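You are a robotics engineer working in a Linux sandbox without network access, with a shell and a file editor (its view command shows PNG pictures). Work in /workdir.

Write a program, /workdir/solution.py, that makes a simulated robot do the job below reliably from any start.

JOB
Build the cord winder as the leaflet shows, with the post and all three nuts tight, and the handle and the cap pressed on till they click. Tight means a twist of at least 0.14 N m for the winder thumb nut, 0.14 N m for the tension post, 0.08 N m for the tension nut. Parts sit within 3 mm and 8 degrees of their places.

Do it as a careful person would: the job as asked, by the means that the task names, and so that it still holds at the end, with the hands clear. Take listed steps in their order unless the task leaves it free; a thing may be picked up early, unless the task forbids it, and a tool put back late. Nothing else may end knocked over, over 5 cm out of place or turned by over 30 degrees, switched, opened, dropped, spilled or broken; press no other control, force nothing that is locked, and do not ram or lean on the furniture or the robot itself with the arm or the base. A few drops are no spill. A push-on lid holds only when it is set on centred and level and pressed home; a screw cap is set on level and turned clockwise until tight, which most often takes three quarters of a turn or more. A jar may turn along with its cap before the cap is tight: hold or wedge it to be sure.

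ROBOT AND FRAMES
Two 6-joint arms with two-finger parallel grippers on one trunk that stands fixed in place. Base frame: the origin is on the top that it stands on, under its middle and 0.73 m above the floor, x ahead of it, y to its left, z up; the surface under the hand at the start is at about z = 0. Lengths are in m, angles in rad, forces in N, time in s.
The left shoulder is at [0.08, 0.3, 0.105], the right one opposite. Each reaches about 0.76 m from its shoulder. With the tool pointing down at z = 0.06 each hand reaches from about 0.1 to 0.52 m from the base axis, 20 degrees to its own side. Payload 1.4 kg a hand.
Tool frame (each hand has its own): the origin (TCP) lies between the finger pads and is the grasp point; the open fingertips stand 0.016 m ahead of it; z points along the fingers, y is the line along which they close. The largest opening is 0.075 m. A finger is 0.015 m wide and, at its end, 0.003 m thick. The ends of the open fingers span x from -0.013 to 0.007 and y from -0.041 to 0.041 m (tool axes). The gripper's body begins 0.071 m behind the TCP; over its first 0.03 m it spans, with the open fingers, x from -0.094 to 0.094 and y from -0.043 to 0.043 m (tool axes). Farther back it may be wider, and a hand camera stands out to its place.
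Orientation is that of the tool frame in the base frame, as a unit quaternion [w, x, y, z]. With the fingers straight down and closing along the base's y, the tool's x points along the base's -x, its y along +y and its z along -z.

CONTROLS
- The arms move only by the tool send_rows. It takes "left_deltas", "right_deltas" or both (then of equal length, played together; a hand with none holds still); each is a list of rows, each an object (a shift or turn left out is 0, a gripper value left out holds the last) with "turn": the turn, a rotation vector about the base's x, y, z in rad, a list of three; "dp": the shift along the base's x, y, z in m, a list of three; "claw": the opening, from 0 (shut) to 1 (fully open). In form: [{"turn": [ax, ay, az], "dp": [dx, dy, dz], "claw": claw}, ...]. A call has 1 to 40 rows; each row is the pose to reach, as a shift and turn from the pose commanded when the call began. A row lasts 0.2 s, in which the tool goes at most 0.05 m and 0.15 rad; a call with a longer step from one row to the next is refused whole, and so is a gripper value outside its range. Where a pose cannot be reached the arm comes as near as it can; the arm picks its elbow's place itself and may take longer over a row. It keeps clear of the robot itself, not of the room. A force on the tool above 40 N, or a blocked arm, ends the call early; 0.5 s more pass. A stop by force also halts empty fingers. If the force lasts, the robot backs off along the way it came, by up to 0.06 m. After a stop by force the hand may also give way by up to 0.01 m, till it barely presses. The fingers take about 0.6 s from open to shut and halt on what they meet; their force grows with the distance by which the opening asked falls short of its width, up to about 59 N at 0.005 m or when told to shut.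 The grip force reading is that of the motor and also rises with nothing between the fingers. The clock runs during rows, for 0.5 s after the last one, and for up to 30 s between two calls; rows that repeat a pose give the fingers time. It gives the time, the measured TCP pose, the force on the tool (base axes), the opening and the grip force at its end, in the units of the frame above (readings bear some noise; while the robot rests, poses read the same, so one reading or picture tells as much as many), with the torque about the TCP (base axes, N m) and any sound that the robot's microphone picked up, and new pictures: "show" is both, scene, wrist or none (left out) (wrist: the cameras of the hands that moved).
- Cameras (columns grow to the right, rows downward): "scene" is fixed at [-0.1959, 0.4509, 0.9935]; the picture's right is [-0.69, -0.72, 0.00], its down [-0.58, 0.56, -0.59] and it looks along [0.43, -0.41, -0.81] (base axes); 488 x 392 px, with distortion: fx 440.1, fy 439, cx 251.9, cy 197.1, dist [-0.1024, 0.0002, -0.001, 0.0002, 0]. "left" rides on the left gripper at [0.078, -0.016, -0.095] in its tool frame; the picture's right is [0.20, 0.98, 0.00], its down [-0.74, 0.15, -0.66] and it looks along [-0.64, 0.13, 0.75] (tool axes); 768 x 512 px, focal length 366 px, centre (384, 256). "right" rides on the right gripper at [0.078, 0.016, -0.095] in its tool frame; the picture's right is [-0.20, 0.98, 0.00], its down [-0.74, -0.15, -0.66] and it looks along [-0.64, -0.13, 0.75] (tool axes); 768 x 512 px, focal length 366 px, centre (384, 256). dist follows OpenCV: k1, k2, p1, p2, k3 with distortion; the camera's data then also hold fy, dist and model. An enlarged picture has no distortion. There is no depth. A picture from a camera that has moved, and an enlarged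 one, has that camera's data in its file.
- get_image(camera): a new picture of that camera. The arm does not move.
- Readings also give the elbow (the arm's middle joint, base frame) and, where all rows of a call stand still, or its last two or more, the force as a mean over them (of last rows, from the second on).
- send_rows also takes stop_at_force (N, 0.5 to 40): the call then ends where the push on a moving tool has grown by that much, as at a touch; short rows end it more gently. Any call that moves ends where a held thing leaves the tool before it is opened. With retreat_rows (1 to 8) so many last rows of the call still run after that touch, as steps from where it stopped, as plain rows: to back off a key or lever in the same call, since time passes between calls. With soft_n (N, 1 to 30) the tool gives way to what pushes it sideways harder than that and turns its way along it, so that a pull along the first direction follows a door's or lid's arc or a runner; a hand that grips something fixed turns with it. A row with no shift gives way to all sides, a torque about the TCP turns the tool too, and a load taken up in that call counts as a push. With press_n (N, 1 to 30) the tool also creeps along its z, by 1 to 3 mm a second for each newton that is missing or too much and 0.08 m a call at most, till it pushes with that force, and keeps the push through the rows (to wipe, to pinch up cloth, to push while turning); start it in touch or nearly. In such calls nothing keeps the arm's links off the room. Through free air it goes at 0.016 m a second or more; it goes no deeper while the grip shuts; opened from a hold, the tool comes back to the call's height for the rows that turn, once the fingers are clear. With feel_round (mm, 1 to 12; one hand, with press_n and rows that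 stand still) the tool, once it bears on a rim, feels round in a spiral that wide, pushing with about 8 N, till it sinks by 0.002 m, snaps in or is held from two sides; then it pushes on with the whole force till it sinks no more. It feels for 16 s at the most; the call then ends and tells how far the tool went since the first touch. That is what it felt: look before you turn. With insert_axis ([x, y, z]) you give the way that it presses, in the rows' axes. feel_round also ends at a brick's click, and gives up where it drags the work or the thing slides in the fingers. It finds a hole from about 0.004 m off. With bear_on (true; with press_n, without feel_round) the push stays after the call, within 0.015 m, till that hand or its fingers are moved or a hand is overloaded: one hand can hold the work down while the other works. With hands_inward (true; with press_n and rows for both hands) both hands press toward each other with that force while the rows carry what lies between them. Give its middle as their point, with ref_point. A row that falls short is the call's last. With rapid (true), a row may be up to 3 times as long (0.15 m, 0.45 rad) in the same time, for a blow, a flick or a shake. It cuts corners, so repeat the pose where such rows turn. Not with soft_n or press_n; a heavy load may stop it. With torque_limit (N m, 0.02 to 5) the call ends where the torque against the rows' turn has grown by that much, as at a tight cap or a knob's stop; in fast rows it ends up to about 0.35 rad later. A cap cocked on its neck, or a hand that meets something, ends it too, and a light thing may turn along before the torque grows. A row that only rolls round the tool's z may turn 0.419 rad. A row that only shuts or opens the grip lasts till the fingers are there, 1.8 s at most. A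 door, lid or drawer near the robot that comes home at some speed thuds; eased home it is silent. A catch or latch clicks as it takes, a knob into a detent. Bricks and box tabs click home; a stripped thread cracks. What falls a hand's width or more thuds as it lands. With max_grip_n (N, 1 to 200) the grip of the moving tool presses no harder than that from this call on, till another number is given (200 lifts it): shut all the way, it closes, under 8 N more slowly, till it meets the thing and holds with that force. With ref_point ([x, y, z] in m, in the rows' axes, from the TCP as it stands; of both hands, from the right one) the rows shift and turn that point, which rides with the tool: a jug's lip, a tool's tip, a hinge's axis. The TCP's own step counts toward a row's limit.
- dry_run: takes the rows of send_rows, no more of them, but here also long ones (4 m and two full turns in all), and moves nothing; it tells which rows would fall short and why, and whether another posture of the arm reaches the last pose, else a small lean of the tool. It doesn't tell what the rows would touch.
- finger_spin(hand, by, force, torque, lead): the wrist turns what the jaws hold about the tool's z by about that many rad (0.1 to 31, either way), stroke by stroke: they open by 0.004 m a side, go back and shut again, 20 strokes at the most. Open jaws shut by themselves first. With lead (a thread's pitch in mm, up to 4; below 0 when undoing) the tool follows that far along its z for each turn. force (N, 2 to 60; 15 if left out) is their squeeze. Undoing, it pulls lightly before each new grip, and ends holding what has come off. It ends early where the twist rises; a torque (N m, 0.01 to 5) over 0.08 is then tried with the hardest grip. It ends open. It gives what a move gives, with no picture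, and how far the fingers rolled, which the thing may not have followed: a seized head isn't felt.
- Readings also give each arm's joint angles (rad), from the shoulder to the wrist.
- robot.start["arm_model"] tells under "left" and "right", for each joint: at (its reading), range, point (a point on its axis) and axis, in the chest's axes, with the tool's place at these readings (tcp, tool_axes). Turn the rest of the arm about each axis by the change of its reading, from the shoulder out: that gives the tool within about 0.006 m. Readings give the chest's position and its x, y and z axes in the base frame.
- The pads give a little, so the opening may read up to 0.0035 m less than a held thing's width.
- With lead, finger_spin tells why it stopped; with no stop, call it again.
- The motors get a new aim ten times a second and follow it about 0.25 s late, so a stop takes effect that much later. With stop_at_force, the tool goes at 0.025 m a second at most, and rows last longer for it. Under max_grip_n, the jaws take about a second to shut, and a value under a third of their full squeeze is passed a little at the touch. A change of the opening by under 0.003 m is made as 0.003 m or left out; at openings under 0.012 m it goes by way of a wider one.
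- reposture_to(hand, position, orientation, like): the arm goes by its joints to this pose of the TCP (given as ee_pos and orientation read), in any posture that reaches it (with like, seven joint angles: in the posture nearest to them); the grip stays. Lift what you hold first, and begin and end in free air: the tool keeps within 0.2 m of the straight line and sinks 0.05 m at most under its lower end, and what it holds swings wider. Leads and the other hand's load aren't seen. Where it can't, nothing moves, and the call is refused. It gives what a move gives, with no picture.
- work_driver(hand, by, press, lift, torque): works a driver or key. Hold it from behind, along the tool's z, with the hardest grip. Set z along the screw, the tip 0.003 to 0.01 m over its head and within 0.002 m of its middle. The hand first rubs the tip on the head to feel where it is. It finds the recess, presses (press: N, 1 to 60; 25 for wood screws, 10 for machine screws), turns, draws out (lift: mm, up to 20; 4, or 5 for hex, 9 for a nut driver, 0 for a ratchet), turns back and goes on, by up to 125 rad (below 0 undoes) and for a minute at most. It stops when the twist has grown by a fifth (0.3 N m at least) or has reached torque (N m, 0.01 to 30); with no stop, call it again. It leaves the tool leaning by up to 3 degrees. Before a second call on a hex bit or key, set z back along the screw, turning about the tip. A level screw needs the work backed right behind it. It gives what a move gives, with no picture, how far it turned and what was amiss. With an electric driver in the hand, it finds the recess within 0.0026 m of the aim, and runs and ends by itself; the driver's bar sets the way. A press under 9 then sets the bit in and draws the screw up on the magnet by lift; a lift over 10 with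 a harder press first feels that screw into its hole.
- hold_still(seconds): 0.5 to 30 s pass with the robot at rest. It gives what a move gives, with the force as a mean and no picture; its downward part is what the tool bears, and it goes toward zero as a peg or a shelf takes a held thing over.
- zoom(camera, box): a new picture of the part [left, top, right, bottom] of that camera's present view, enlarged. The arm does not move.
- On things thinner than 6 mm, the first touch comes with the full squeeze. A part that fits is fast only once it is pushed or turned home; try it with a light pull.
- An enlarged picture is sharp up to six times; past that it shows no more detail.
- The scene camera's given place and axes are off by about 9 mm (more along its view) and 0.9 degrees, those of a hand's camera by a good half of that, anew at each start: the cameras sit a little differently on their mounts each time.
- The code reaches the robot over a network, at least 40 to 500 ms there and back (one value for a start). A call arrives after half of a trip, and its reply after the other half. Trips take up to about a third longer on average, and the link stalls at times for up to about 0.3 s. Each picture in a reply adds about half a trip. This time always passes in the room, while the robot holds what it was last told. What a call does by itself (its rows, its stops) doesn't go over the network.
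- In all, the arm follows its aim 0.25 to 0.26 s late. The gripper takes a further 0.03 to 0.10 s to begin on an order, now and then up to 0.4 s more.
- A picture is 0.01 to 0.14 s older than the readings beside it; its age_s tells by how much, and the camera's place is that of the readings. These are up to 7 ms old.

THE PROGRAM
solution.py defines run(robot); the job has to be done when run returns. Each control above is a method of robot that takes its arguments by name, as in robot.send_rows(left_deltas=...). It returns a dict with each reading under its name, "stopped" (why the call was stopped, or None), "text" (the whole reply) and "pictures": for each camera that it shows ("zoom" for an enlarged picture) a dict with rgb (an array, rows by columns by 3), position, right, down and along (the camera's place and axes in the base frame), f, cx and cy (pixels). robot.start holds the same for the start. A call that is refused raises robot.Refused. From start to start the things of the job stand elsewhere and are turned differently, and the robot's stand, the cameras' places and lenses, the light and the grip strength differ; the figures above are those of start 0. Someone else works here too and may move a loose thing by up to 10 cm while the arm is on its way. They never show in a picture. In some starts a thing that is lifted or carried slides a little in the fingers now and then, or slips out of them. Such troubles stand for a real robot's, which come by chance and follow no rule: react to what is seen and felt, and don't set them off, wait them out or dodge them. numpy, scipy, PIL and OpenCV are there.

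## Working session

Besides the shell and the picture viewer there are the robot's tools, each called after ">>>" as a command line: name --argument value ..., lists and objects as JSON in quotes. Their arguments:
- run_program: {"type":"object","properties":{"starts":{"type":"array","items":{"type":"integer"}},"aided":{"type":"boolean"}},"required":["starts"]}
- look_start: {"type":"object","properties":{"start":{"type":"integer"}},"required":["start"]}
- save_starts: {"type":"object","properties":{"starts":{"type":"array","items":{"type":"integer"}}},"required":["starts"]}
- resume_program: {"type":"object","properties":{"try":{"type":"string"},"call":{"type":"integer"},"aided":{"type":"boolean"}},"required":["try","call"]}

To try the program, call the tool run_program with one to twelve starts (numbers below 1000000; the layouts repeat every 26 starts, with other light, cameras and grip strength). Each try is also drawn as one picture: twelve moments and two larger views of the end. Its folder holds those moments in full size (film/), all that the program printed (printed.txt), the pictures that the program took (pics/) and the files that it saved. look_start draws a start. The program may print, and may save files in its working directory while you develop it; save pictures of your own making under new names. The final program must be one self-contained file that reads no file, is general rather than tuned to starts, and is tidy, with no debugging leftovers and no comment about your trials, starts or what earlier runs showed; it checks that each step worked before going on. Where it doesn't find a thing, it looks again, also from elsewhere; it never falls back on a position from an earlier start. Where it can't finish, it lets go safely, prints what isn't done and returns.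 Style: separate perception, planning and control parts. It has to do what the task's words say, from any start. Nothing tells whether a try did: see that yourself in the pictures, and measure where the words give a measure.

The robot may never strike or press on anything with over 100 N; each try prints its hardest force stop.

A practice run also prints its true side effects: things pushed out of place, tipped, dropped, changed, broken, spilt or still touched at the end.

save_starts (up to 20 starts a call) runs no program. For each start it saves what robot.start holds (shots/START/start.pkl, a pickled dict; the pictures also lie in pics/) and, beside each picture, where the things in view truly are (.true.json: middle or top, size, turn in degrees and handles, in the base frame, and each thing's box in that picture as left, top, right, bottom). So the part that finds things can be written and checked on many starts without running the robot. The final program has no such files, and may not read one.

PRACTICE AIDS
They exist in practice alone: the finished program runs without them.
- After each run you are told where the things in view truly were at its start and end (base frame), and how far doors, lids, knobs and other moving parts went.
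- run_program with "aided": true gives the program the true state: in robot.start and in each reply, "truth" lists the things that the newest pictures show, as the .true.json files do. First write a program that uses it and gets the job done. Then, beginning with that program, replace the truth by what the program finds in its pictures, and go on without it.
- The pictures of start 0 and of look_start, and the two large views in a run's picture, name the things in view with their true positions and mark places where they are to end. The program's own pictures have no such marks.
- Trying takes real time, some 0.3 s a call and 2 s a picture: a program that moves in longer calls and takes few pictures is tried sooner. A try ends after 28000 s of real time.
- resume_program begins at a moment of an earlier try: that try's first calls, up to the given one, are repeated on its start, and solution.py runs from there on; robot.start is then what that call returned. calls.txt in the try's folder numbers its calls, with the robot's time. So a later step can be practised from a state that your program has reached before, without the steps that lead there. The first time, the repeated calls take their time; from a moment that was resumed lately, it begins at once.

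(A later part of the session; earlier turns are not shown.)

>>> run_program --starts '[242,243,245,246,247,248,249,250,252,253,254,255]' --aided true

```text
start 242: the program ran to its end; ended at 2308 s after 1141 calls; force stops 0; side effects: none; picture: runs/038_start242/film.png
truly, at the start (base frame, m): crank wheel middle [0.196, 0.145, 0.031], turned -91.0 degrees; idler gear middle [0.443, 0.298, 0.01], turned 120.0 degrees; reel pinion middle [0.442, 0.171, 0.035], turned -73.0 degrees; drive flange middle [0.238, -0.147, 0.017], turned 169.0 degrees; reel core middle [0.367, 0.213, 0.036], turned 112.0 degrees; top flange middle [0.448, 0.093, 0.006], turned 120.0 degrees; tension disc middle [0.321, -0.116, 0.02], turned -99.0 degrees; cord guide middle [0.415, -0.26, 0.041], turned -99.0 degrees; winder thumb nut middle [0.154, -0.161, 0.007], turned 40.0 degrees; idler cap middle [0.152, 0.236, 0.006], turned -44.0 degrees; crank handle middle [0.358, 0.427, 0.009], turned -55.0 degrees; winder thumb nut middle [0.387, -0.312, 0.01], turned 165.0 degrees; tension post middle [0.434, -0.306, 0.009], turned -107.0 degrees; tension nut middle [0.112, 0.118, 0.007], turned -38.0 degrees; winder parts board middle [0.353, -0.174, 0.013], turned -99.0 degrees; cord cone middle [0.64, -0.295, 0.083], turned -90.0 degrees
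truly, at the end (base frame, m): crank wheel middle [0.329, 0.235, 0.047], turned -84.0 degrees; idler gear middle [0.33, 0.165, 0.026], turned -70.0 degrees; drive flange middle [0.33, 0.125, 0.036], turned -81.0 degrees; reel core middle [0.33, 0.125, 0.058], turned -160.0 degrees; top flange middle [0.33, 0.125, 0.08], turned 106.0 degrees; tension disc middle [0.33, 0.062, 0.049], turned -84.0 degrees; tension disc middle [0.33, 0.062, 0.054], turned 75.0 degrees; tension spring middle [0.33, 0.062, 0.059], turned 48.0 degrees; cord guide middle [0.33, 0.018, 0.031], turned -90.0 degrees; winder thumb nut middle [0.33, 0.225, 0.062], turned -120.0 degrees; crank handle middle [0.324, 0.274, 0.072], turned -116.0 degrees; winder thumb nut middle [0.33, 0.124, 0.094], turned 169.0 degrees; tension post middle [0.33, 0.062, 0.041], turned -139.0 degrees; tension nut middle [0.33, 0.062, 0.073], turned -172.0 degrees; winder parts board middle [0.352, -0.174, 0.013], turned -99.0 degrees; cord winder leaflet middle [0.61, 0.132, 0.133], turned -88.0 degrees
The cord winder is built.
cpu 98 mem 234

start 243: the program ran to its end; ended at 2699 s after 1527 calls; force stops 0; side effects: none; picture: runs/038_start243/film.png
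truly, at the start (base frame, m): crank wheel middle [0.323, 0.26, 0.031], turned -113.0 degrees; idler gear middle [0.167, 0.113, 0.01], turned -22.0 degrees; reel pinion middle [0.108, -0.06, 0.035], turned -118.0 degrees; drive flange middle [0.167, -0.236, 0.006], turned -87.0 degrees; top flange middle [0.481, -0.416, 0.006], turned -31.0 degrees; tension disc middle [0.211, -0.384, 0.02], turned -95.0 degrees; tension disc middle [0.205, -0.449, 0.023], turned -95.0 degrees; cord guide middle [0.314, -0.521, 0.041], turned -95.0 degrees; winder thumb nut middle [0.263, -0.549, 0.007], turned -175.0 degrees; idler cap middle [0.277, 0.147, 0.006], turned 147.0 degrees; crank handle middle [0.329, 0.111, 0.009], turned 13.0 degrees; winder thumb nut middle [0.347, -0.092, 0.007], turned -128.0 degrees; tension post middle [0.356, -0.132, 0.009], turned 37.0 degrees; tension nut middle [0.281, -0.146, 0.021], turned -95.0 degrees; cord winder leaflet middle [0.551, -0.123, 0.133], turned -92.0 degrees; winder parts board middle [0.247, -0.44, 0.013], turned -95.0 degrees
truly, at the end (base frame, m): crank wheel middle [0.279, -0.015, 0.047], turned -84.0 degrees; idler gear middle [0.28, -0.086, 0.026], turned 130.0 degrees; reel pinion middle [0.28, -0.126, 0.051], turned 156.0 degrees; drive flange middle [0.279, -0.126, 0.036], turned 95.0 degrees; reel core middle [0.279, -0.125, 0.058], turned 96.0 degrees; top flange middle [0.279, -0.125, 0.08], turned 14.0 degrees; tension disc middle [0.28, -0.188, 0.049], turned 164.0 degrees; tension disc middle [0.28, -0.188, 0.054], turned -6.0 degrees; tension spring middle [0.281, -0.188, 0.059], turned -48.0 degrees; cord guide middle [0.28, -0.232, 0.031], turned 90.0 degrees; idler cap middle [0.28, -0.085,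 0.042], turned -36.0 degrees; crank handle middle [0.275, 0.024, 0.072], turned -175.0 degrees; winder thumb nut middle [0.28, -0.126, 0.094], turned -7.0 degrees; tension post middle [0.28, -0.188, 0.041], turned -48.0 degrees; tension nut middle [0.28, -0.188, 0.073], turned 57.0 degrees; winder parts board middle [0.247, -0.443, 0.013], turned -96.0 degrees
The cord winder is built.
cpu 184 mem 256

start 245: the program ran to its end; ended at 2420 s after 1104 calls; force stops 0; side effects: none; picture: runs/038_start245/film.png
truly, at the start (base frame, m): crank wheel middle [0.262, 0.19, 0.031], turned 157.0 degrees; idler gear middle [0.15, -0.209, 0.01], turned 5.0 degrees; reel pinion middle [-0.038, 0.148, 0.035], turned 157.0 degrees; drive flange middle [0.441, -0.022, 0.006], turned 122.0 degrees; reel core middle [0.36, -0.351, 0.022], turned 36.0 degrees; top flange middle [0.693, -0.372, 0.006], turned -133.0 degrees; tension disc middle [0.494, -0.276, 0.02], turned -45.0 degrees; tension disc middle [0.54, -0.322, 0.023], turned -45.0 degrees; tension spring middle [0.427, -0.26, 0.007], turned 117.0 degrees; cord guide middle [0.666, -0.284, 0.041], turned -45.0 degrees; winder thumb nut middle [0.475, -0.192, 0.007], turned 31.0 degrees; idler cap middle [0.132, 0.086, 0.006], turned 106.0 degrees; crank handle middle [0.204, -0.119, 0.009], turned 58.0 degrees; winder thumb nut middle [0.31, -0.177, 0.007], turned -85.0 degrees; tension post middle [0.512, -0.141, 0.009], turned -175.0 degrees; tension nut middle [0.365, -0.416, 0.007], turned -90.0 degrees
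truly, at the end (base frame, m): crank wheel middle [0.276, -0.035, 0.047], turned 16.0 degrees; idler gear middle [0.329, -0.074, 0.026], turned 149.0 degrees; reel pinion middle [0.358, -0.103, 0.051], turned -25.0 degrees; drive flange middle [0.358, -0.103, 0.036], turned 94.0 degrees; reel core middle [0.358, -0.103, 0.058], turned 97.0 degrees; top flange middle [0.358, -0.103, 0.08], turned -105.0 degrees; tension disc middle [0.402, -0.147, 0.049], turned 125.0 degrees; tension disc middle [0.402, -0.147, 0.054], turned 142.0 degrees; tension spring middle [0.402, -0.147, 0.059], turned 156.0 degrees; cord guide middle [0.433, -0.178, 0.031], turned -45.0 degrees; winder thumb nut middle [0.358, -0.103, 0.094], turned -66.0 degrees; idler cap middle [0.329, -0.075, 0.042], turned 70.0 degrees; crank handle middle [0.239, -0.046, 0.072], turned -166.0 degrees; winder thumb nut middle [0.286, -0.032, 0.062], turned 111.0 degrees; tension post middle [0.402, -0.147, 0.041], turned -66.0 degrees; tension nut middle [0.402, -0.147, 0.073], turned -45.0 degrees
The cord winder is built.
cpu 102 mem 225

start 246: the program ran to its end; ended at 2064 s after 1125 calls; force stops 0; side effects: none; picture: runs/038_start246/film.png
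truly, at the start (base frame, m): crank wheel middle [0.241, 0.193, 0.031], turned -24.0 degrees; idler gear middle [0.123, -0.126, 0.01], turned -49.0 degrees; reel pinion middle [0.376, -0.056, 0.035], turned 116.0 degrees; drive flange middle [0.449, -0.35, 0.006], turned 79.0 degrees; reel core middle [0.337, -0.312, 0.036], turned 142.0 degrees; top flange middle [0.266, -0.398, 0.009], turned -119.0 degrees; tension disc middle [0.304, -0.495, 0.02], turned -90.0 degrees; tension disc middle [0.304, -0.56, 0.023], turned -90.0 degrees; cord guide middle [0.42, -0.622, 0.041], turned -90.0 degrees; winder thumb nut middle [0.419, -0.657, 0.007], turned 141.0 degrees; crank handle middle [0.552, 0.065, 0.009], turned -2.0 degrees; winder thumb nut middle [0.195, -0.538, 0.007], turned -179.0 degrees; tension post middle [0.333, -0.708, 0.009], turned -39.0 degrees; tension nut middle [0.563, -0.547, 0.007], turned -165.0 degrees; winder parts board middle [0.345, -0.548, 0.013], turned -90.0 degrees
truly, at the end (base frame, m): crank wheel middle [0.329, -0.165, 0.047], turned -87.0 degrees; idler gear middle [0.33, -0.236, 0.026], turned 61.0 degrees; drive flange middle [0.33, -0.275, 0.036], turned 118.0 degrees; reel core middle [0.33, -0.275, 0.058], turned 33.0 degrees; top flange middle [0.331, -0.275, 0.08], turned 87.0 degrees; tension disc middle [0.33, -0.338, 0.049], turned 104.0 degrees; tension disc middle [0.33, -0.338, 0.054], turned 120.0 degrees; tension spring middle [0.33, -0.338, 0.059], turned 1.0 degrees; cord guide middle [0.33, -0.382, 0.031], turned -90.0 degrees; winder thumb nut middle [0.33, -0.276, 0.094], turned -143.0 degrees; idler cap middle [0.33, -0.235, 0.042], turned 150.0 degrees; crank handle middle [0.328, -0.125, 0.072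], turned 153.0 degrees; winder thumb nut middle [0.33, -0.175, 0.062], turned 73.0 degrees; tension post middle [0.33, -0.338, 0.041], turned -128.0 degrees; tension nut middle [0.33, -0.338, 0.073], turned 165.0 degrees; winder parts board middle [0.344, -0.547, 0.013], turned -90.0 degrees
The cord winder is built.
cpu 86 mem 223

start 247: the program ran to its end; ended at 2087 s after 1122 calls; force stops 0; side effects: none; picture: runs/038_start247/film.png
truly, at the start (base frame, m): crank wheel middle [0.188, 0.115, 0.031], turned 51.0 degrees; idler gear middle [0.128, -0.136, 0.01], turned -137.0 degrees; drive flange middle [0.278, -0.216, 0.006], turned -156.0 degrees; reel core middle [0.565, -0.296, 0.034], turned 131.0 degrees; top flange middle [0.756, -0.272, 0.006], turned 130.0 degrees; tension disc middle [0.422, -0.334, 0.02], turned -41.0 degrees; tension disc middle [0.471, -0.377, 0.023], turned -41.0 degrees; tension spring middle [0.733, -0.349, 0.007], turned 148.0 degrees; cord guide middle [0.594, -0.331, 0.041], turned -41.0 degrees; winder thumb nut middle [0.585, -0.43, 0.007], turned 99.0 degrees; crank handle middle [-0.001, 0.107, 0.009], turned -99.0 degrees; winder thumb nut middle [0.422, -0.073, 0.007], turned 93.0 degrees; tension post middle [0.375, -0.176, 0.023], turned -112.0 degrees; tension nut middle [0.531, -0.143, 0.007], turned -9.0 degrees; winder parts board middle [0.489, -0.338, 0.013], turned -41.0 degrees; cord winder leaflet middle [0.505, 0.149, 0.133], turned -44.0 degrees
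truly, at the end (base frame, m): crank wheel middle [0.279, -0.024, 0.047], turned -45.0 degrees; idler gear middle [0.329, -0.075, 0.026], turned -128.0 degrees; reel pinion middle [0.358, -0.103, 0.051], turned 139.0 degrees; drive flange middle [0.358, -0.103, 0.036], turned 138.0 degrees; reel core middle [0.357, -0.103, 0.058], turned 155.0 degrees; top flange middle [0.358, -0.103, 0.08], turned 150.0 degrees; tension disc middle [0.402, -0.147, 0.049], turned -13.0 degrees; tension disc middle [0.402, -0.147, 0.054], turned -13.0 degrees; tension spring middle [0.402, -0.146, 0.059], turned -154.0 degrees; cord guide middle [0.433, -0.178, 0.031], turned -44.0 degrees; winder thumb nut middle [0.358, -0.103, 0.094], turned 157.0 degrees; idler cap middle [0.329, -0.075, 0.042], turned -26.0 degrees; crank handle middle [0.251, 0.003, 0.072], turned 31.0 degrees; winder thumb nut middle [0.286, -0.032, 0.062], turned 171.0 degrees; tension post middle [0.402, -0.147, 0.041], turned 39.0 degrees; tension nut middle [0.402, -0.147, 0.073], turned -8.0 degrees
The cord winder is built.
cpu 86 mem 222

start 248: the program ran to its end; ended at 2330 s after 1186 calls; force stops 0; side effects: none; picture: runs/038_start248/film.png
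truly, at the start (base frame, m): crank wheel middle [0.1, -0.159, 0.031], turned -160.0 degrees; idler gear middle [0.485, 0.021, 0.01], turned 10.0 degrees; reel pinion middle [0.434, -0.236, 0.035], turned 50.0 degrees; drive flange middle [0.433, -0.396, 0.006], turned -14.0 degrees; reel core middle [0.202, -0.264, 0.022], turned 11.0 degrees; top flange middle [0.325, -0.42, 0.009], turned -12.0 degrees; tension disc middle [0.304, -0.495, 0.02], turned -90.0 degrees; tension disc middle [0.304, -0.56, 0.023], turned -90.0 degrees; tension spring middle [0.211, -0.478, 0.007], turned -146.0 degrees; cord guide middle [0.42, -0.622, 0.041], turned -90.0 degrees; winder thumb nut middle [0.291, -0.229, 0.021], turned 102.0 degrees; idler cap middle [0.322, -0.057, 0.006], turned 29.0 degrees; crank handle middle [0.385, -0.019, 0.009], turned 3.0 degrees; winder thumb nut middle [0.258, -0.399, 0.007], turned -91.0 degrees; tension post middle [0.256, -0.533, 0.021], turned 40.0 degrees; tension nut middle [0.488, -0.607, 0.007], turned 127.0 degrees
truly, at the end (base frame, m): crank wheel middle [0.331, -0.165, 0.047], turned -95.0 degrees; idler gear middle [0.33, -0.236, 0.026], turned -91.0 degrees; reel pinion middle [0.33, -0.276, 0.051], turned 45.0 degrees; drive flange middle [0.33, -0.276, 0.036], turned 45.0 degrees; reel core middle [0.33, -0.276, 0.058], turned 177.0 degrees; top flange middle [0.33, -0.275, 0.08], turned -15.0 degrees; tension disc middle [0.33, -0.338, 0.049], turned 106.0 degrees; tension disc middle [0.33, -0.338, 0.054], turned 106.0 degrees; tension spring middle [0.33, -0.339, 0.059], turned 166.0 degrees; cord guide middle [0.33, -0.382, 0.031], turned -90.0 degrees; winder thumb nut middle [0.33, -0.175, 0.062], turned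 -45.0 degrees; idler cap middle [0.33, -0.235, 0.042], turned 5.0 degrees; crank handle middle [0.334, -0.126, 0.072], turned 118.0 degrees; winder thumb nut middle [0.33, -0.276, 0.094], turned -111.0 degrees; tension post middle [0.33, -0.338, 0.041], turned -127.0 degrees; tension nut middle [0.33, -0.338, 0.073], turned -154.0 degrees
The cord winder is built.
cpu 89 mem 238

start 249: the program ran to its end; ended at 1880 s after 1049 calls; force stops 0; side effects: none; picture: runs/038_start249/film.png
truly, at the start (base frame, m): crank wheel middle [0.269, 0.212, 0.031], turned -144.0 degrees; idler gear middle [0.208, -0.206, 0.01], turned -88.0 degrees; reel pinion middle [0.22, -0.04, 0.035], turned 135.0 degrees; drive flange middle [0.158, -0.629, 0.006], turned -129.0 degrees; reel core middle [0.306, -0.249, 0.036], turned -38.0 degrees; top flange middle [0.518, -0.702, 0.006], turned 112.0 degrees; tension disc middle [0.327, -0.473, 0.02], turned -96.0 degrees; tension disc middle [0.32, -0.537, 0.023], turned -96.0 degrees; tension spring middle [0.184, -0.465, 0.007], turned 127.0 degrees; cord guide middle [0.43, -0.61, 0.041], turned -96.0 degrees; winder thumb nut middle [0.279, -0.68, 0.007], turned -4.0 degrees; idler cap middle [0.042, -0.097, 0.006], turned -50.0 degrees; crank handle middle [0.313, -0.029, 0.009], turned 107.0 degrees; winder thumb nut middle [0.443, -0.393, 0.007], turned -131.0 degrees; tension post middle [0.329, -0.626, 0.017], turned -62.0 degrees; tension nut middle [0.335, -0.339, 0.021], turned -127.0 degrees
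truly, at the end (base frame, m): crank wheel middle [0.336, -0.166, 0.047], turned -124.0 degrees; idler gear middle [0.33, -0.236, 0.026], turned 59.0 degrees; reel pinion middle [0.33, -0.276, 0.051], turned 64.0 degrees; drive flange middle [0.33, -0.276, 0.036], turned -56.0 degrees; reel core middle [0.329, -0.276, 0.058], turned 165.0 degrees; top flange middle [0.33, -0.276, 0.08], turned 86.0 degrees; tension disc middle [0.33, -0.338, 0.049], turned -58.0 degrees; tension disc middle [0.33, -0.338, 0.054], turned -58.0 degrees; tension spring middle [0.33, -0.338, 0.059], turned 104.0 degrees; cord guide middle [0.33, -0.382, 0.031], turned -90.0 degrees; winder thumb nut middle [0.33, -0.175, 0.062], turned 75.0 degrees; idler cap middle [0.33, -0.235, 0.042], turned 46.0 degrees; crank handle middle [0.358, -0.134, 0.072], turned 141.0 degrees; winder thumb nut middle [0.33, -0.276, 0.094], turned 170.0 degrees; tension post middle [0.33, -0.338, 0.041], turned -104.0 degrees; tension nut middle [0.33, -0.338, 0.073], turned -25.0 degrees
The cord winder is built.
cpu 87 mem 224

start 250: the program ran to its end; ended at 2410 s after 1164 calls; force stops 0; side effects: none; picture: runs/038_start250/film.png
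truly, at the start (base frame, m): crank wheel middle [0.434, -0.03, 0.031], turned 138.0 degrees; idler gear middle [0.085, -0.103, 0.01], turned -55.0 degrees; reel pinion middle [0.263, 0.106, 0.035], turned 72.0 degrees; drive flange middle [0.656, -0.144, 0.006], turned -122.0 degrees; reel core middle [0.4, -0.246, 0.022], turned -88.0 degrees; top flange middle [0.778, -0.294, 0.006], turned 124.0 degrees; tension disc middle [0.479, -0.325, 0.02], turned -55.0 degrees; tension disc middle [0.517, -0.378, 0.023], turned -55.0 degrees; cord guide middle [0.647, -0.361, 0.041], turned -55.0 degrees; winder thumb nut middle [0.571, -0.364, 0.019], turned 64.0 degrees; idler cap middle [0.124, 0.16, 0.006], turned -19.0 degrees; crank handle middle [0.252, -0.235, 0.009], turned 50.0 degrees; winder thumb nut middle [0.499, -0.171, 0.007], turned -37.0 degrees; tension post middle [0.52, -0.1, 0.009], turned -89.0 degrees; tension nut middle [0.48, -0.408, 0.019], turned -179.0 degrees; winder parts board middle [0.543, -0.344, 0.013], turned -55.0 degrees
truly, at the end (base frame, m): crank wheel middle [0.279, -0.025, 0.047], turned -43.0 degrees; idler gear middle [0.329, -0.075, 0.026], turned -73.0 degrees; reel pinion middle [0.358, -0.103, 0.051], turned 47.0 degrees; drive flange middle [0.358, -0.103, 0.036], turned -76.0 degrees; reel core middle [0.358, -0.103, 0.058], turned -104.0 degrees; top flange middle [0.358, -0.103, 0.08], turned 139.0 degrees; tension disc middle [0.402, -0.147, 0.049], turned 113.0 degrees; tension disc middle [0.402, -0.147, 0.054], turned 120.0 degrees; tension spring middle [0.402, -0.147, 0.059], turned -145.0 degrees; cord guide middle [0.433, -0.178, 0.031], turned -45.0 degrees; winder thumb nut middle [0.358, -0.103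, 0.094], turned 114.0 degrees; idler cap middle [0.329, -0.075, 0.042], turned 173.0 degrees; crank handle middle [0.25, 0.002, 0.072], turned 165.0 degrees; winder thumb nut middle [0.286, -0.032, 0.062], turned 11.0 degrees; tension post middle [0.402, -0.147, 0.041], turned -87.0 degrees; tension nut middle [0.402, -0.147, 0.073], turned 70.0 degrees
The cord winder is built.
cpu 102 mem 240

start 252: the program ran to its end; ended at 2024 s after 1099 calls; force stops 0; side effects: none; picture: runs/038_start252/film.png
truly, at the start (base frame, m): crank wheel middle [0.353, 0.522, 0.031], turned 169.0 degrees; idler gear middle [0.167, 0.072, 0.01], turned -21.0 degrees; reel pinion middle [0.251, 0.303, 0.035], turned 67.0 degrees; drive flange middle [0.446, 0.003, 0.006], turned -141.0 degrees; reel core middle [0.43, -0.163, 0.034], turned -173.0 degrees; top flange middle [0.3, -0.344, 0.006], turned 42.0 degrees; tension disc middle [0.276, -0.094, 0.02], turned -90.0 degrees; tension disc middle [0.277, -0.159, 0.023], turned -90.0 degrees; cord guide middle [0.393, -0.22, 0.041], turned -90.0 degrees; winder thumb nut middle [0.467, 0.166, 0.007], turned -123.0 degrees; crank handle middle [0.432, 0.277, 0.009], turned -42.0 degrees; winder thumb nut middle [0.163, 0.155, 0.007], turned 175.0 degrees; tension post middle [0.175, -0.191, 0.009], turned -167.0 degrees; tension nut middle [0.453, -0.296, 0.007], turned -53.0 degrees; winder parts board middle [0.318, -0.146, 0.013], turned -90.0 degrees; cord cone middle [0.64, -0.295, 0.083], turned -90.0 degrees
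truly, at the end (base frame, m): crank wheel middle [0.329, 0.235, 0.047], turned -86.0 degrees; idler gear middle [0.33, 0.165, 0.026], turned -138.0 degrees; drive flange middle [0.33, 0.125, 0.036], turned -149.0 degrees; reel core middle [0.33, 0.125, 0.058], turned -123.0 degrees; top flange middle [0.33, 0.125, 0.08], turned 86.0 degrees; tension disc middle [0.33, 0.062, 0.049], turned 87.0 degrees; tension disc middle [0.33, 0.062, 0.054], turned -54.0 degrees; tension spring middle [0.331, 0.062, 0.059], turned -82.0 degrees; cord guide middle [0.33, 0.018, 0.031], turned -90.0 degrees; winder thumb nut middle [0.33, 0.124, 0.094], turned 7.0 degrees; crank handle middle [0.326, 0.275, 0.072], turned -124.0 degrees; winder thumb nut middle [0.33, 0.225, 0.062], turned 22.0 degrees; tension post middle [0.33, 0.062, 0.041], turned 164.0 degrees; tension nut middle [0.33, 0.062, 0.073], turned 136.0 degrees; winder parts board middle [0.317, -0.146, 0.013], turned -90.0 degrees
The cord winder is built.
cpu 100 mem 235

start 253: the program ran to its end; ended at 4281 s after 1900 calls; force stops 0; side effects: none; picture: runs/038_start253/film.png
truly, at the start (base frame, m): crank wheel middle [0.07, -0.097, 0.031], turned 62.0 degrees; idler gear middle [0.248, 0.084, 0.01], turned -150.0 degrees; reel pinion middle [0.189, -0.138, 0.035], turned -93.0 degrees; drive flange middle [0.417, -0.035, 0.006], turned 7.0 degrees; reel core middle [0.469, -0.196, 0.022], turned 135.0 degrees; top flange middle [0.268, -0.163, 0.006], turned -29.0 degrees; tension disc middle [0.515, -0.282, 0.02], turned -47.0 degrees; tension disc middle [0.559, -0.33, 0.023], turned -47.0 degrees; cord guide middle [0.686, -0.296, 0.041], turned -47.0 degrees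; winder thumb nut middle [0.452, -0.101, 0.007], turned 2.0 degrees; idler cap middle [0.132, 0.178, 0.006], turned -85.0 degrees; crank handle middle [0.173, 0.019, 0.009], turned 89.0 degrees; winder thumb nut middle [0.475, -0.361, 0.009], turned -122.0 degrees; tension post middle [0.481, -0.091, 0.009], turned -11.0 degrees; tension nut middle [0.296, -0.236, 0.007], turned -174.0 degrees; winder parts board middle [0.581, -0.293, 0.013], turned -47.0 degrees
truly, at the end (base frame, m): crank wheel middle [0.278, -0.025, 0.047], turned -39.0 degrees; idler gear middle [0.329, -0.074, 0.026], turned 48.0 degrees; reel pinion middle [0.357, -0.103, 0.051], turned 172.0 degrees; drive flange middle [0.357, -0.104, 0.036], turned -4.0 degrees; reel core middle [0.357, -0.104, 0.058], turned 15.0 degrees; top flange middle [0.357, -0.103, 0.08], turned 75.0 degrees; cord guide middle [0.686, -0.296, 0.041], turned -47.0 degrees; winder thumb nut middle [0.358, -0.103, 0.094], turned 84.0 degrees; idler cap middle [0.329, -0.075, 0.042], turned -45.0 degrees; crank handle middle [0.248, -0.001, 0.072], turned 176.0 degrees; winder thumb nut middle [0.286, -0.032, 0.062], turned 0.0 degrees; tension nut middle [0.296, -0.236, 0.007], turned -174.0 degrees; cord winder leaflet middle [0.521, 0.099, 0.133], turned -46.0 degrees; winder parts board middle [0.58, -0.292, 0.013], turned -47.0 degrees
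Traceback (most recent call last):
  File "/workdir/src/h_control.py", line 215, in view
    reply = self.robot.get_image(camera=self.side)
  File "/workdir/tools/dev.py", line 20, in call
    if s._n>1900 or time.time()-s._t>8000: raise RuntimeError("dev cap")
                                           ^^^^^^^^^^^^^^^^^^^^^^^^^^^^^
RuntimeError: dev cap
cpu 430 mem 241

start 254: the program ran to its end; ended at 2278 s after 1204 calls; force stops 0; side effects: none; picture: runs/038_start254/film.png
truly, at the start (base frame, m): crank wheel middle [0.372, 0.167, 0.031], turned -137.0 degrees; idler gear middle [0.185, -0.26, 0.01], turned 12.0 degrees; reel pinion middle [0.158, 0.192, 0.035], turned 54.0 degrees; drive flange middle [0.25, -0.103, 0.006], turned 143.0 degrees; reel core middle [0.179, -0.104, 0.022], turned -54.0 degrees; top flange middle [0.422, -0.312, 0.006], turned -82.0 degrees; cord guide middle [0.307, -0.539, 0.041], turned -66.0 degrees; winder thumb nut middle [0.206, -0.44, 0.019], turned -150.0 degrees; idler cap middle [0.218, 0.119, 0.006], turned 172.0 degrees; crank handle middle [0.424, -0.101, 0.009], turned -175.0 degrees; winder thumb nut middle [0.456, -0.239, 0.007], turned 4.0 degrees; tension post middle [0.361, -0.539, 0.013], turned 28.0 degrees; tension nut middle [0.402, -0.57, 0.007], turned -138.0 degrees; cord winder leaflet middle [0.61, -0.099, 0.133], turned -90.0 degrees; winder parts board middle [0.208, -0.502, 0.013], turned -66.0 degrees; cord cone middle [0.65, -0.48, 0.083], turned -90.0 degrees
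truly, at the end (base frame, m): crank wheel middle [0.33, -0.065, 0.047], turned -89.0 degrees; idler gear middle [0.33, -0.136, 0.026], turned 62.0 degrees; reel pinion middle [0.33, -0.176, 0.051], turned -56.0 degrees; drive flange middle [0.33, -0.176, 0.036], turned -57.0 degrees; reel core middle [0.329, -0.176, 0.058], turned -14.0 degrees; top flange middle [0.33, -0.176, 0.08], turned -54.0 degrees; tension disc middle [0.33, -0.238, 0.049], turned -15.0 degrees; tension disc middle [0.312, -0.277, 0.021], turned -41.0 degrees; tension spring middle [0.33, -0.239, 0.058], turned 23.0 degrees; cord guide middle [0.332, -0.282, 0.032], turned -90.0 degrees; winder thumb nut middle [0.33, -0.075, 0.062], turned -96.0 degrees; idler cap middle [0.33, -0.135, 0.042], turned -11.0 degrees; crank handle middle [0.329, -0.025, 0.072], turned -163.0 degrees; winder thumb nut middle [0.33, -0.176, 0.094], turned 16.0 degrees; tension post middle [0.33, -0.238, 0.041], turned -86.0 degrees; tension nut middle [0.33, -0.238, 0.073], turned -66.0 degrees
The cord winder is built.
cpu 83 mem 238

start 255: the program ran to its end; ended at 2024 s after 1081 calls; force stops 0; side effects: none; picture: runs/038_start255/film.png
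truly, at the start (base frame, m): crank wheel middle [0.238, 0.137, 0.031], turned 149.0 degrees; idler gear middle [0.403, 0.042, 0.01], turned 44.0 degrees; drive flange middle [0.658, -0.414, 0.006], turned -18.0 degrees; reel core middle [0.33, -0.121, 0.036], turned -148.0 degrees; top flange middle [0.275, -0.188, 0.006], turned -42.0 degrees; tension disc middle [0.494, -0.276, 0.02], turned -45.0 degrees; tension disc middle [0.54, -0.322, 0.023], turned -45.0 degrees; tension spring middle [0.397, -0.323, 0.007], turned 111.0 degrees; cord guide middle [0.666, -0.284, 0.041], turned -45.0 degrees; winder thumb nut middle [0.454, -0.221, 0.007], turned -74.0 degrees; crank handle middle [0.231, -0.082, 0.009], turned -79.0 degrees; winder thumb nut middle [0.497, -0.419, 0.007], turned -175.0 degrees; tension post middle [0.375, -0.155, 0.023], turned -125.0 degrees; tension nut middle [0.695, -0.134, 0.007], turned -62.0 degrees; winder parts board middle [0.56, -0.285, 0.013], turned -45.0 degrees; cord winder leaflet middle [0.536, 0.118, 0.133], turned -44.0 degrees
truly, at the end (base frame, m): crank wheel middle [0.279, -0.025, 0.047], turned -43.0 degrees; idler gear middle [0.329, -0.075, 0.026], turned -91.0 degrees; reel pinion middle [0.357, -0.103, 0.051], turned 74.0 degrees; drive flange middle [0.357, -0.104, 0.036], turned 14.0 degrees; reel core middle [0.357, -0.104, 0.058], turned 84.0 degrees; top flange middle [0.357, -0.104, 0.08], turned 45.0 degrees; tension disc middle [0.402, -0.147, 0.049], turned -31.0 degrees; tension disc middle [0.402, -0.147, 0.054], turned -14.0 degrees; tension spring middle [0.402, -0.147, 0.059], turned 124.0 degrees; cord guide middle [0.433, -0.178, 0.031], turned -45.0 degrees; winder thumb nut middle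 [0.358, -0.103, 0.094], turned 33.0 degrees; idler cap middle [0.329, -0.075, 0.042], turned 60.0 degrees; crank handle middle [0.25, 0.002, 0.072], turned -169.0 degrees; winder thumb nut middle [0.286, -0.032, 0.062], turned -114.0 degrees; tension post middle [0.402, -0.147, 0.041], turned -106.0 degrees; tension nut middle [0.402, -0.147, 0.073], turned -91.0 degrees
The cord winder is built.
cpu 75 mem 219
```

```bash
cd /workdir; cp -r src src_038; grep -E "PRINT|weeded" runs/038_start253/log.txt | head -80; echo ------; grep -E "PRINT|weeded" runs/038_start254/log.txt | head -60; echo -----; grep -E "PRINT|weeded" runs/038_start243/log.txt | head -60; wc -l src/*
```

```text
 301 PRINT Trying again, as the fingers met something over the thumb nut
1008 PRINT Trying again, as the tension spring cannot be found
1092 PRINT Trying again, as the tension spring cannot be found
1197 PRINT Trying again, as the tension spring cannot be found
1295 PRINT Trying again, as the tension spring cannot be found
1394 PRINT Trying again, as the tension spring cannot be found
1494 PRINT Trying again, as the tension spring cannot be found
1597 PRINT Trying again, as the tension spring cannot be found
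1705 PRINT Trying again, as the tension spring cannot be found
1805 PRINT Trying again, as the tension spring cannot be found
------
 687 PRINT Trying again, as the tension post is not where it was
 892 PRINT Trying again, as the right arm was stopped: stopped in row 14 (right hand): the held thing left the tool; the commanded pose is now the measured one
1204 PRINT The cord winder is built.
-----
 287 PRINT Trying again, as the fingers did not close on the crank handle
 399 PRINT Trying again, as the crank handle is not where it was
 417 PRINT Trying again, as the crank handle is not where it was
 531 PRINT Trying again, as the crank handle cannot be found
 565 PRINT Trying again, as the crank handle is not where it was
 588 PRINT Trying again, as the fingers did not close on the crank handle
 600 PRINT Trying again, as the crank handle is not where it was
 616 PRINT Trying again, as the fingers did not close on the crank handle
 750 PRINT Trying again, as the fingers met something over the thumb nut
 899 PRINT Trying again, as the reel core is not where it was
 911 PRINT Trying again, as the reel core is not where it was
 925 PRINT Trying again, as the fingers did not close on the reel core
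 934 PRINT Trying again, as the reel core is not where it was
1527 PRINT The cord winder is built.
   261 src/a_geometry.py
   193 src/b_mesh.py
   209 src/c_models.py
   214 src/d_picture.py
   206 src/e_calibration.py
   370 src/f_finding.py
   222 src/f_scanning.py
   543 src/g_planning.py
   232 src/h_control.py
   176 src/i_rig.py
   244 src/i_survey.py
   309 src/j_skills.py
   412 src/k_job.py
  3591 total
```

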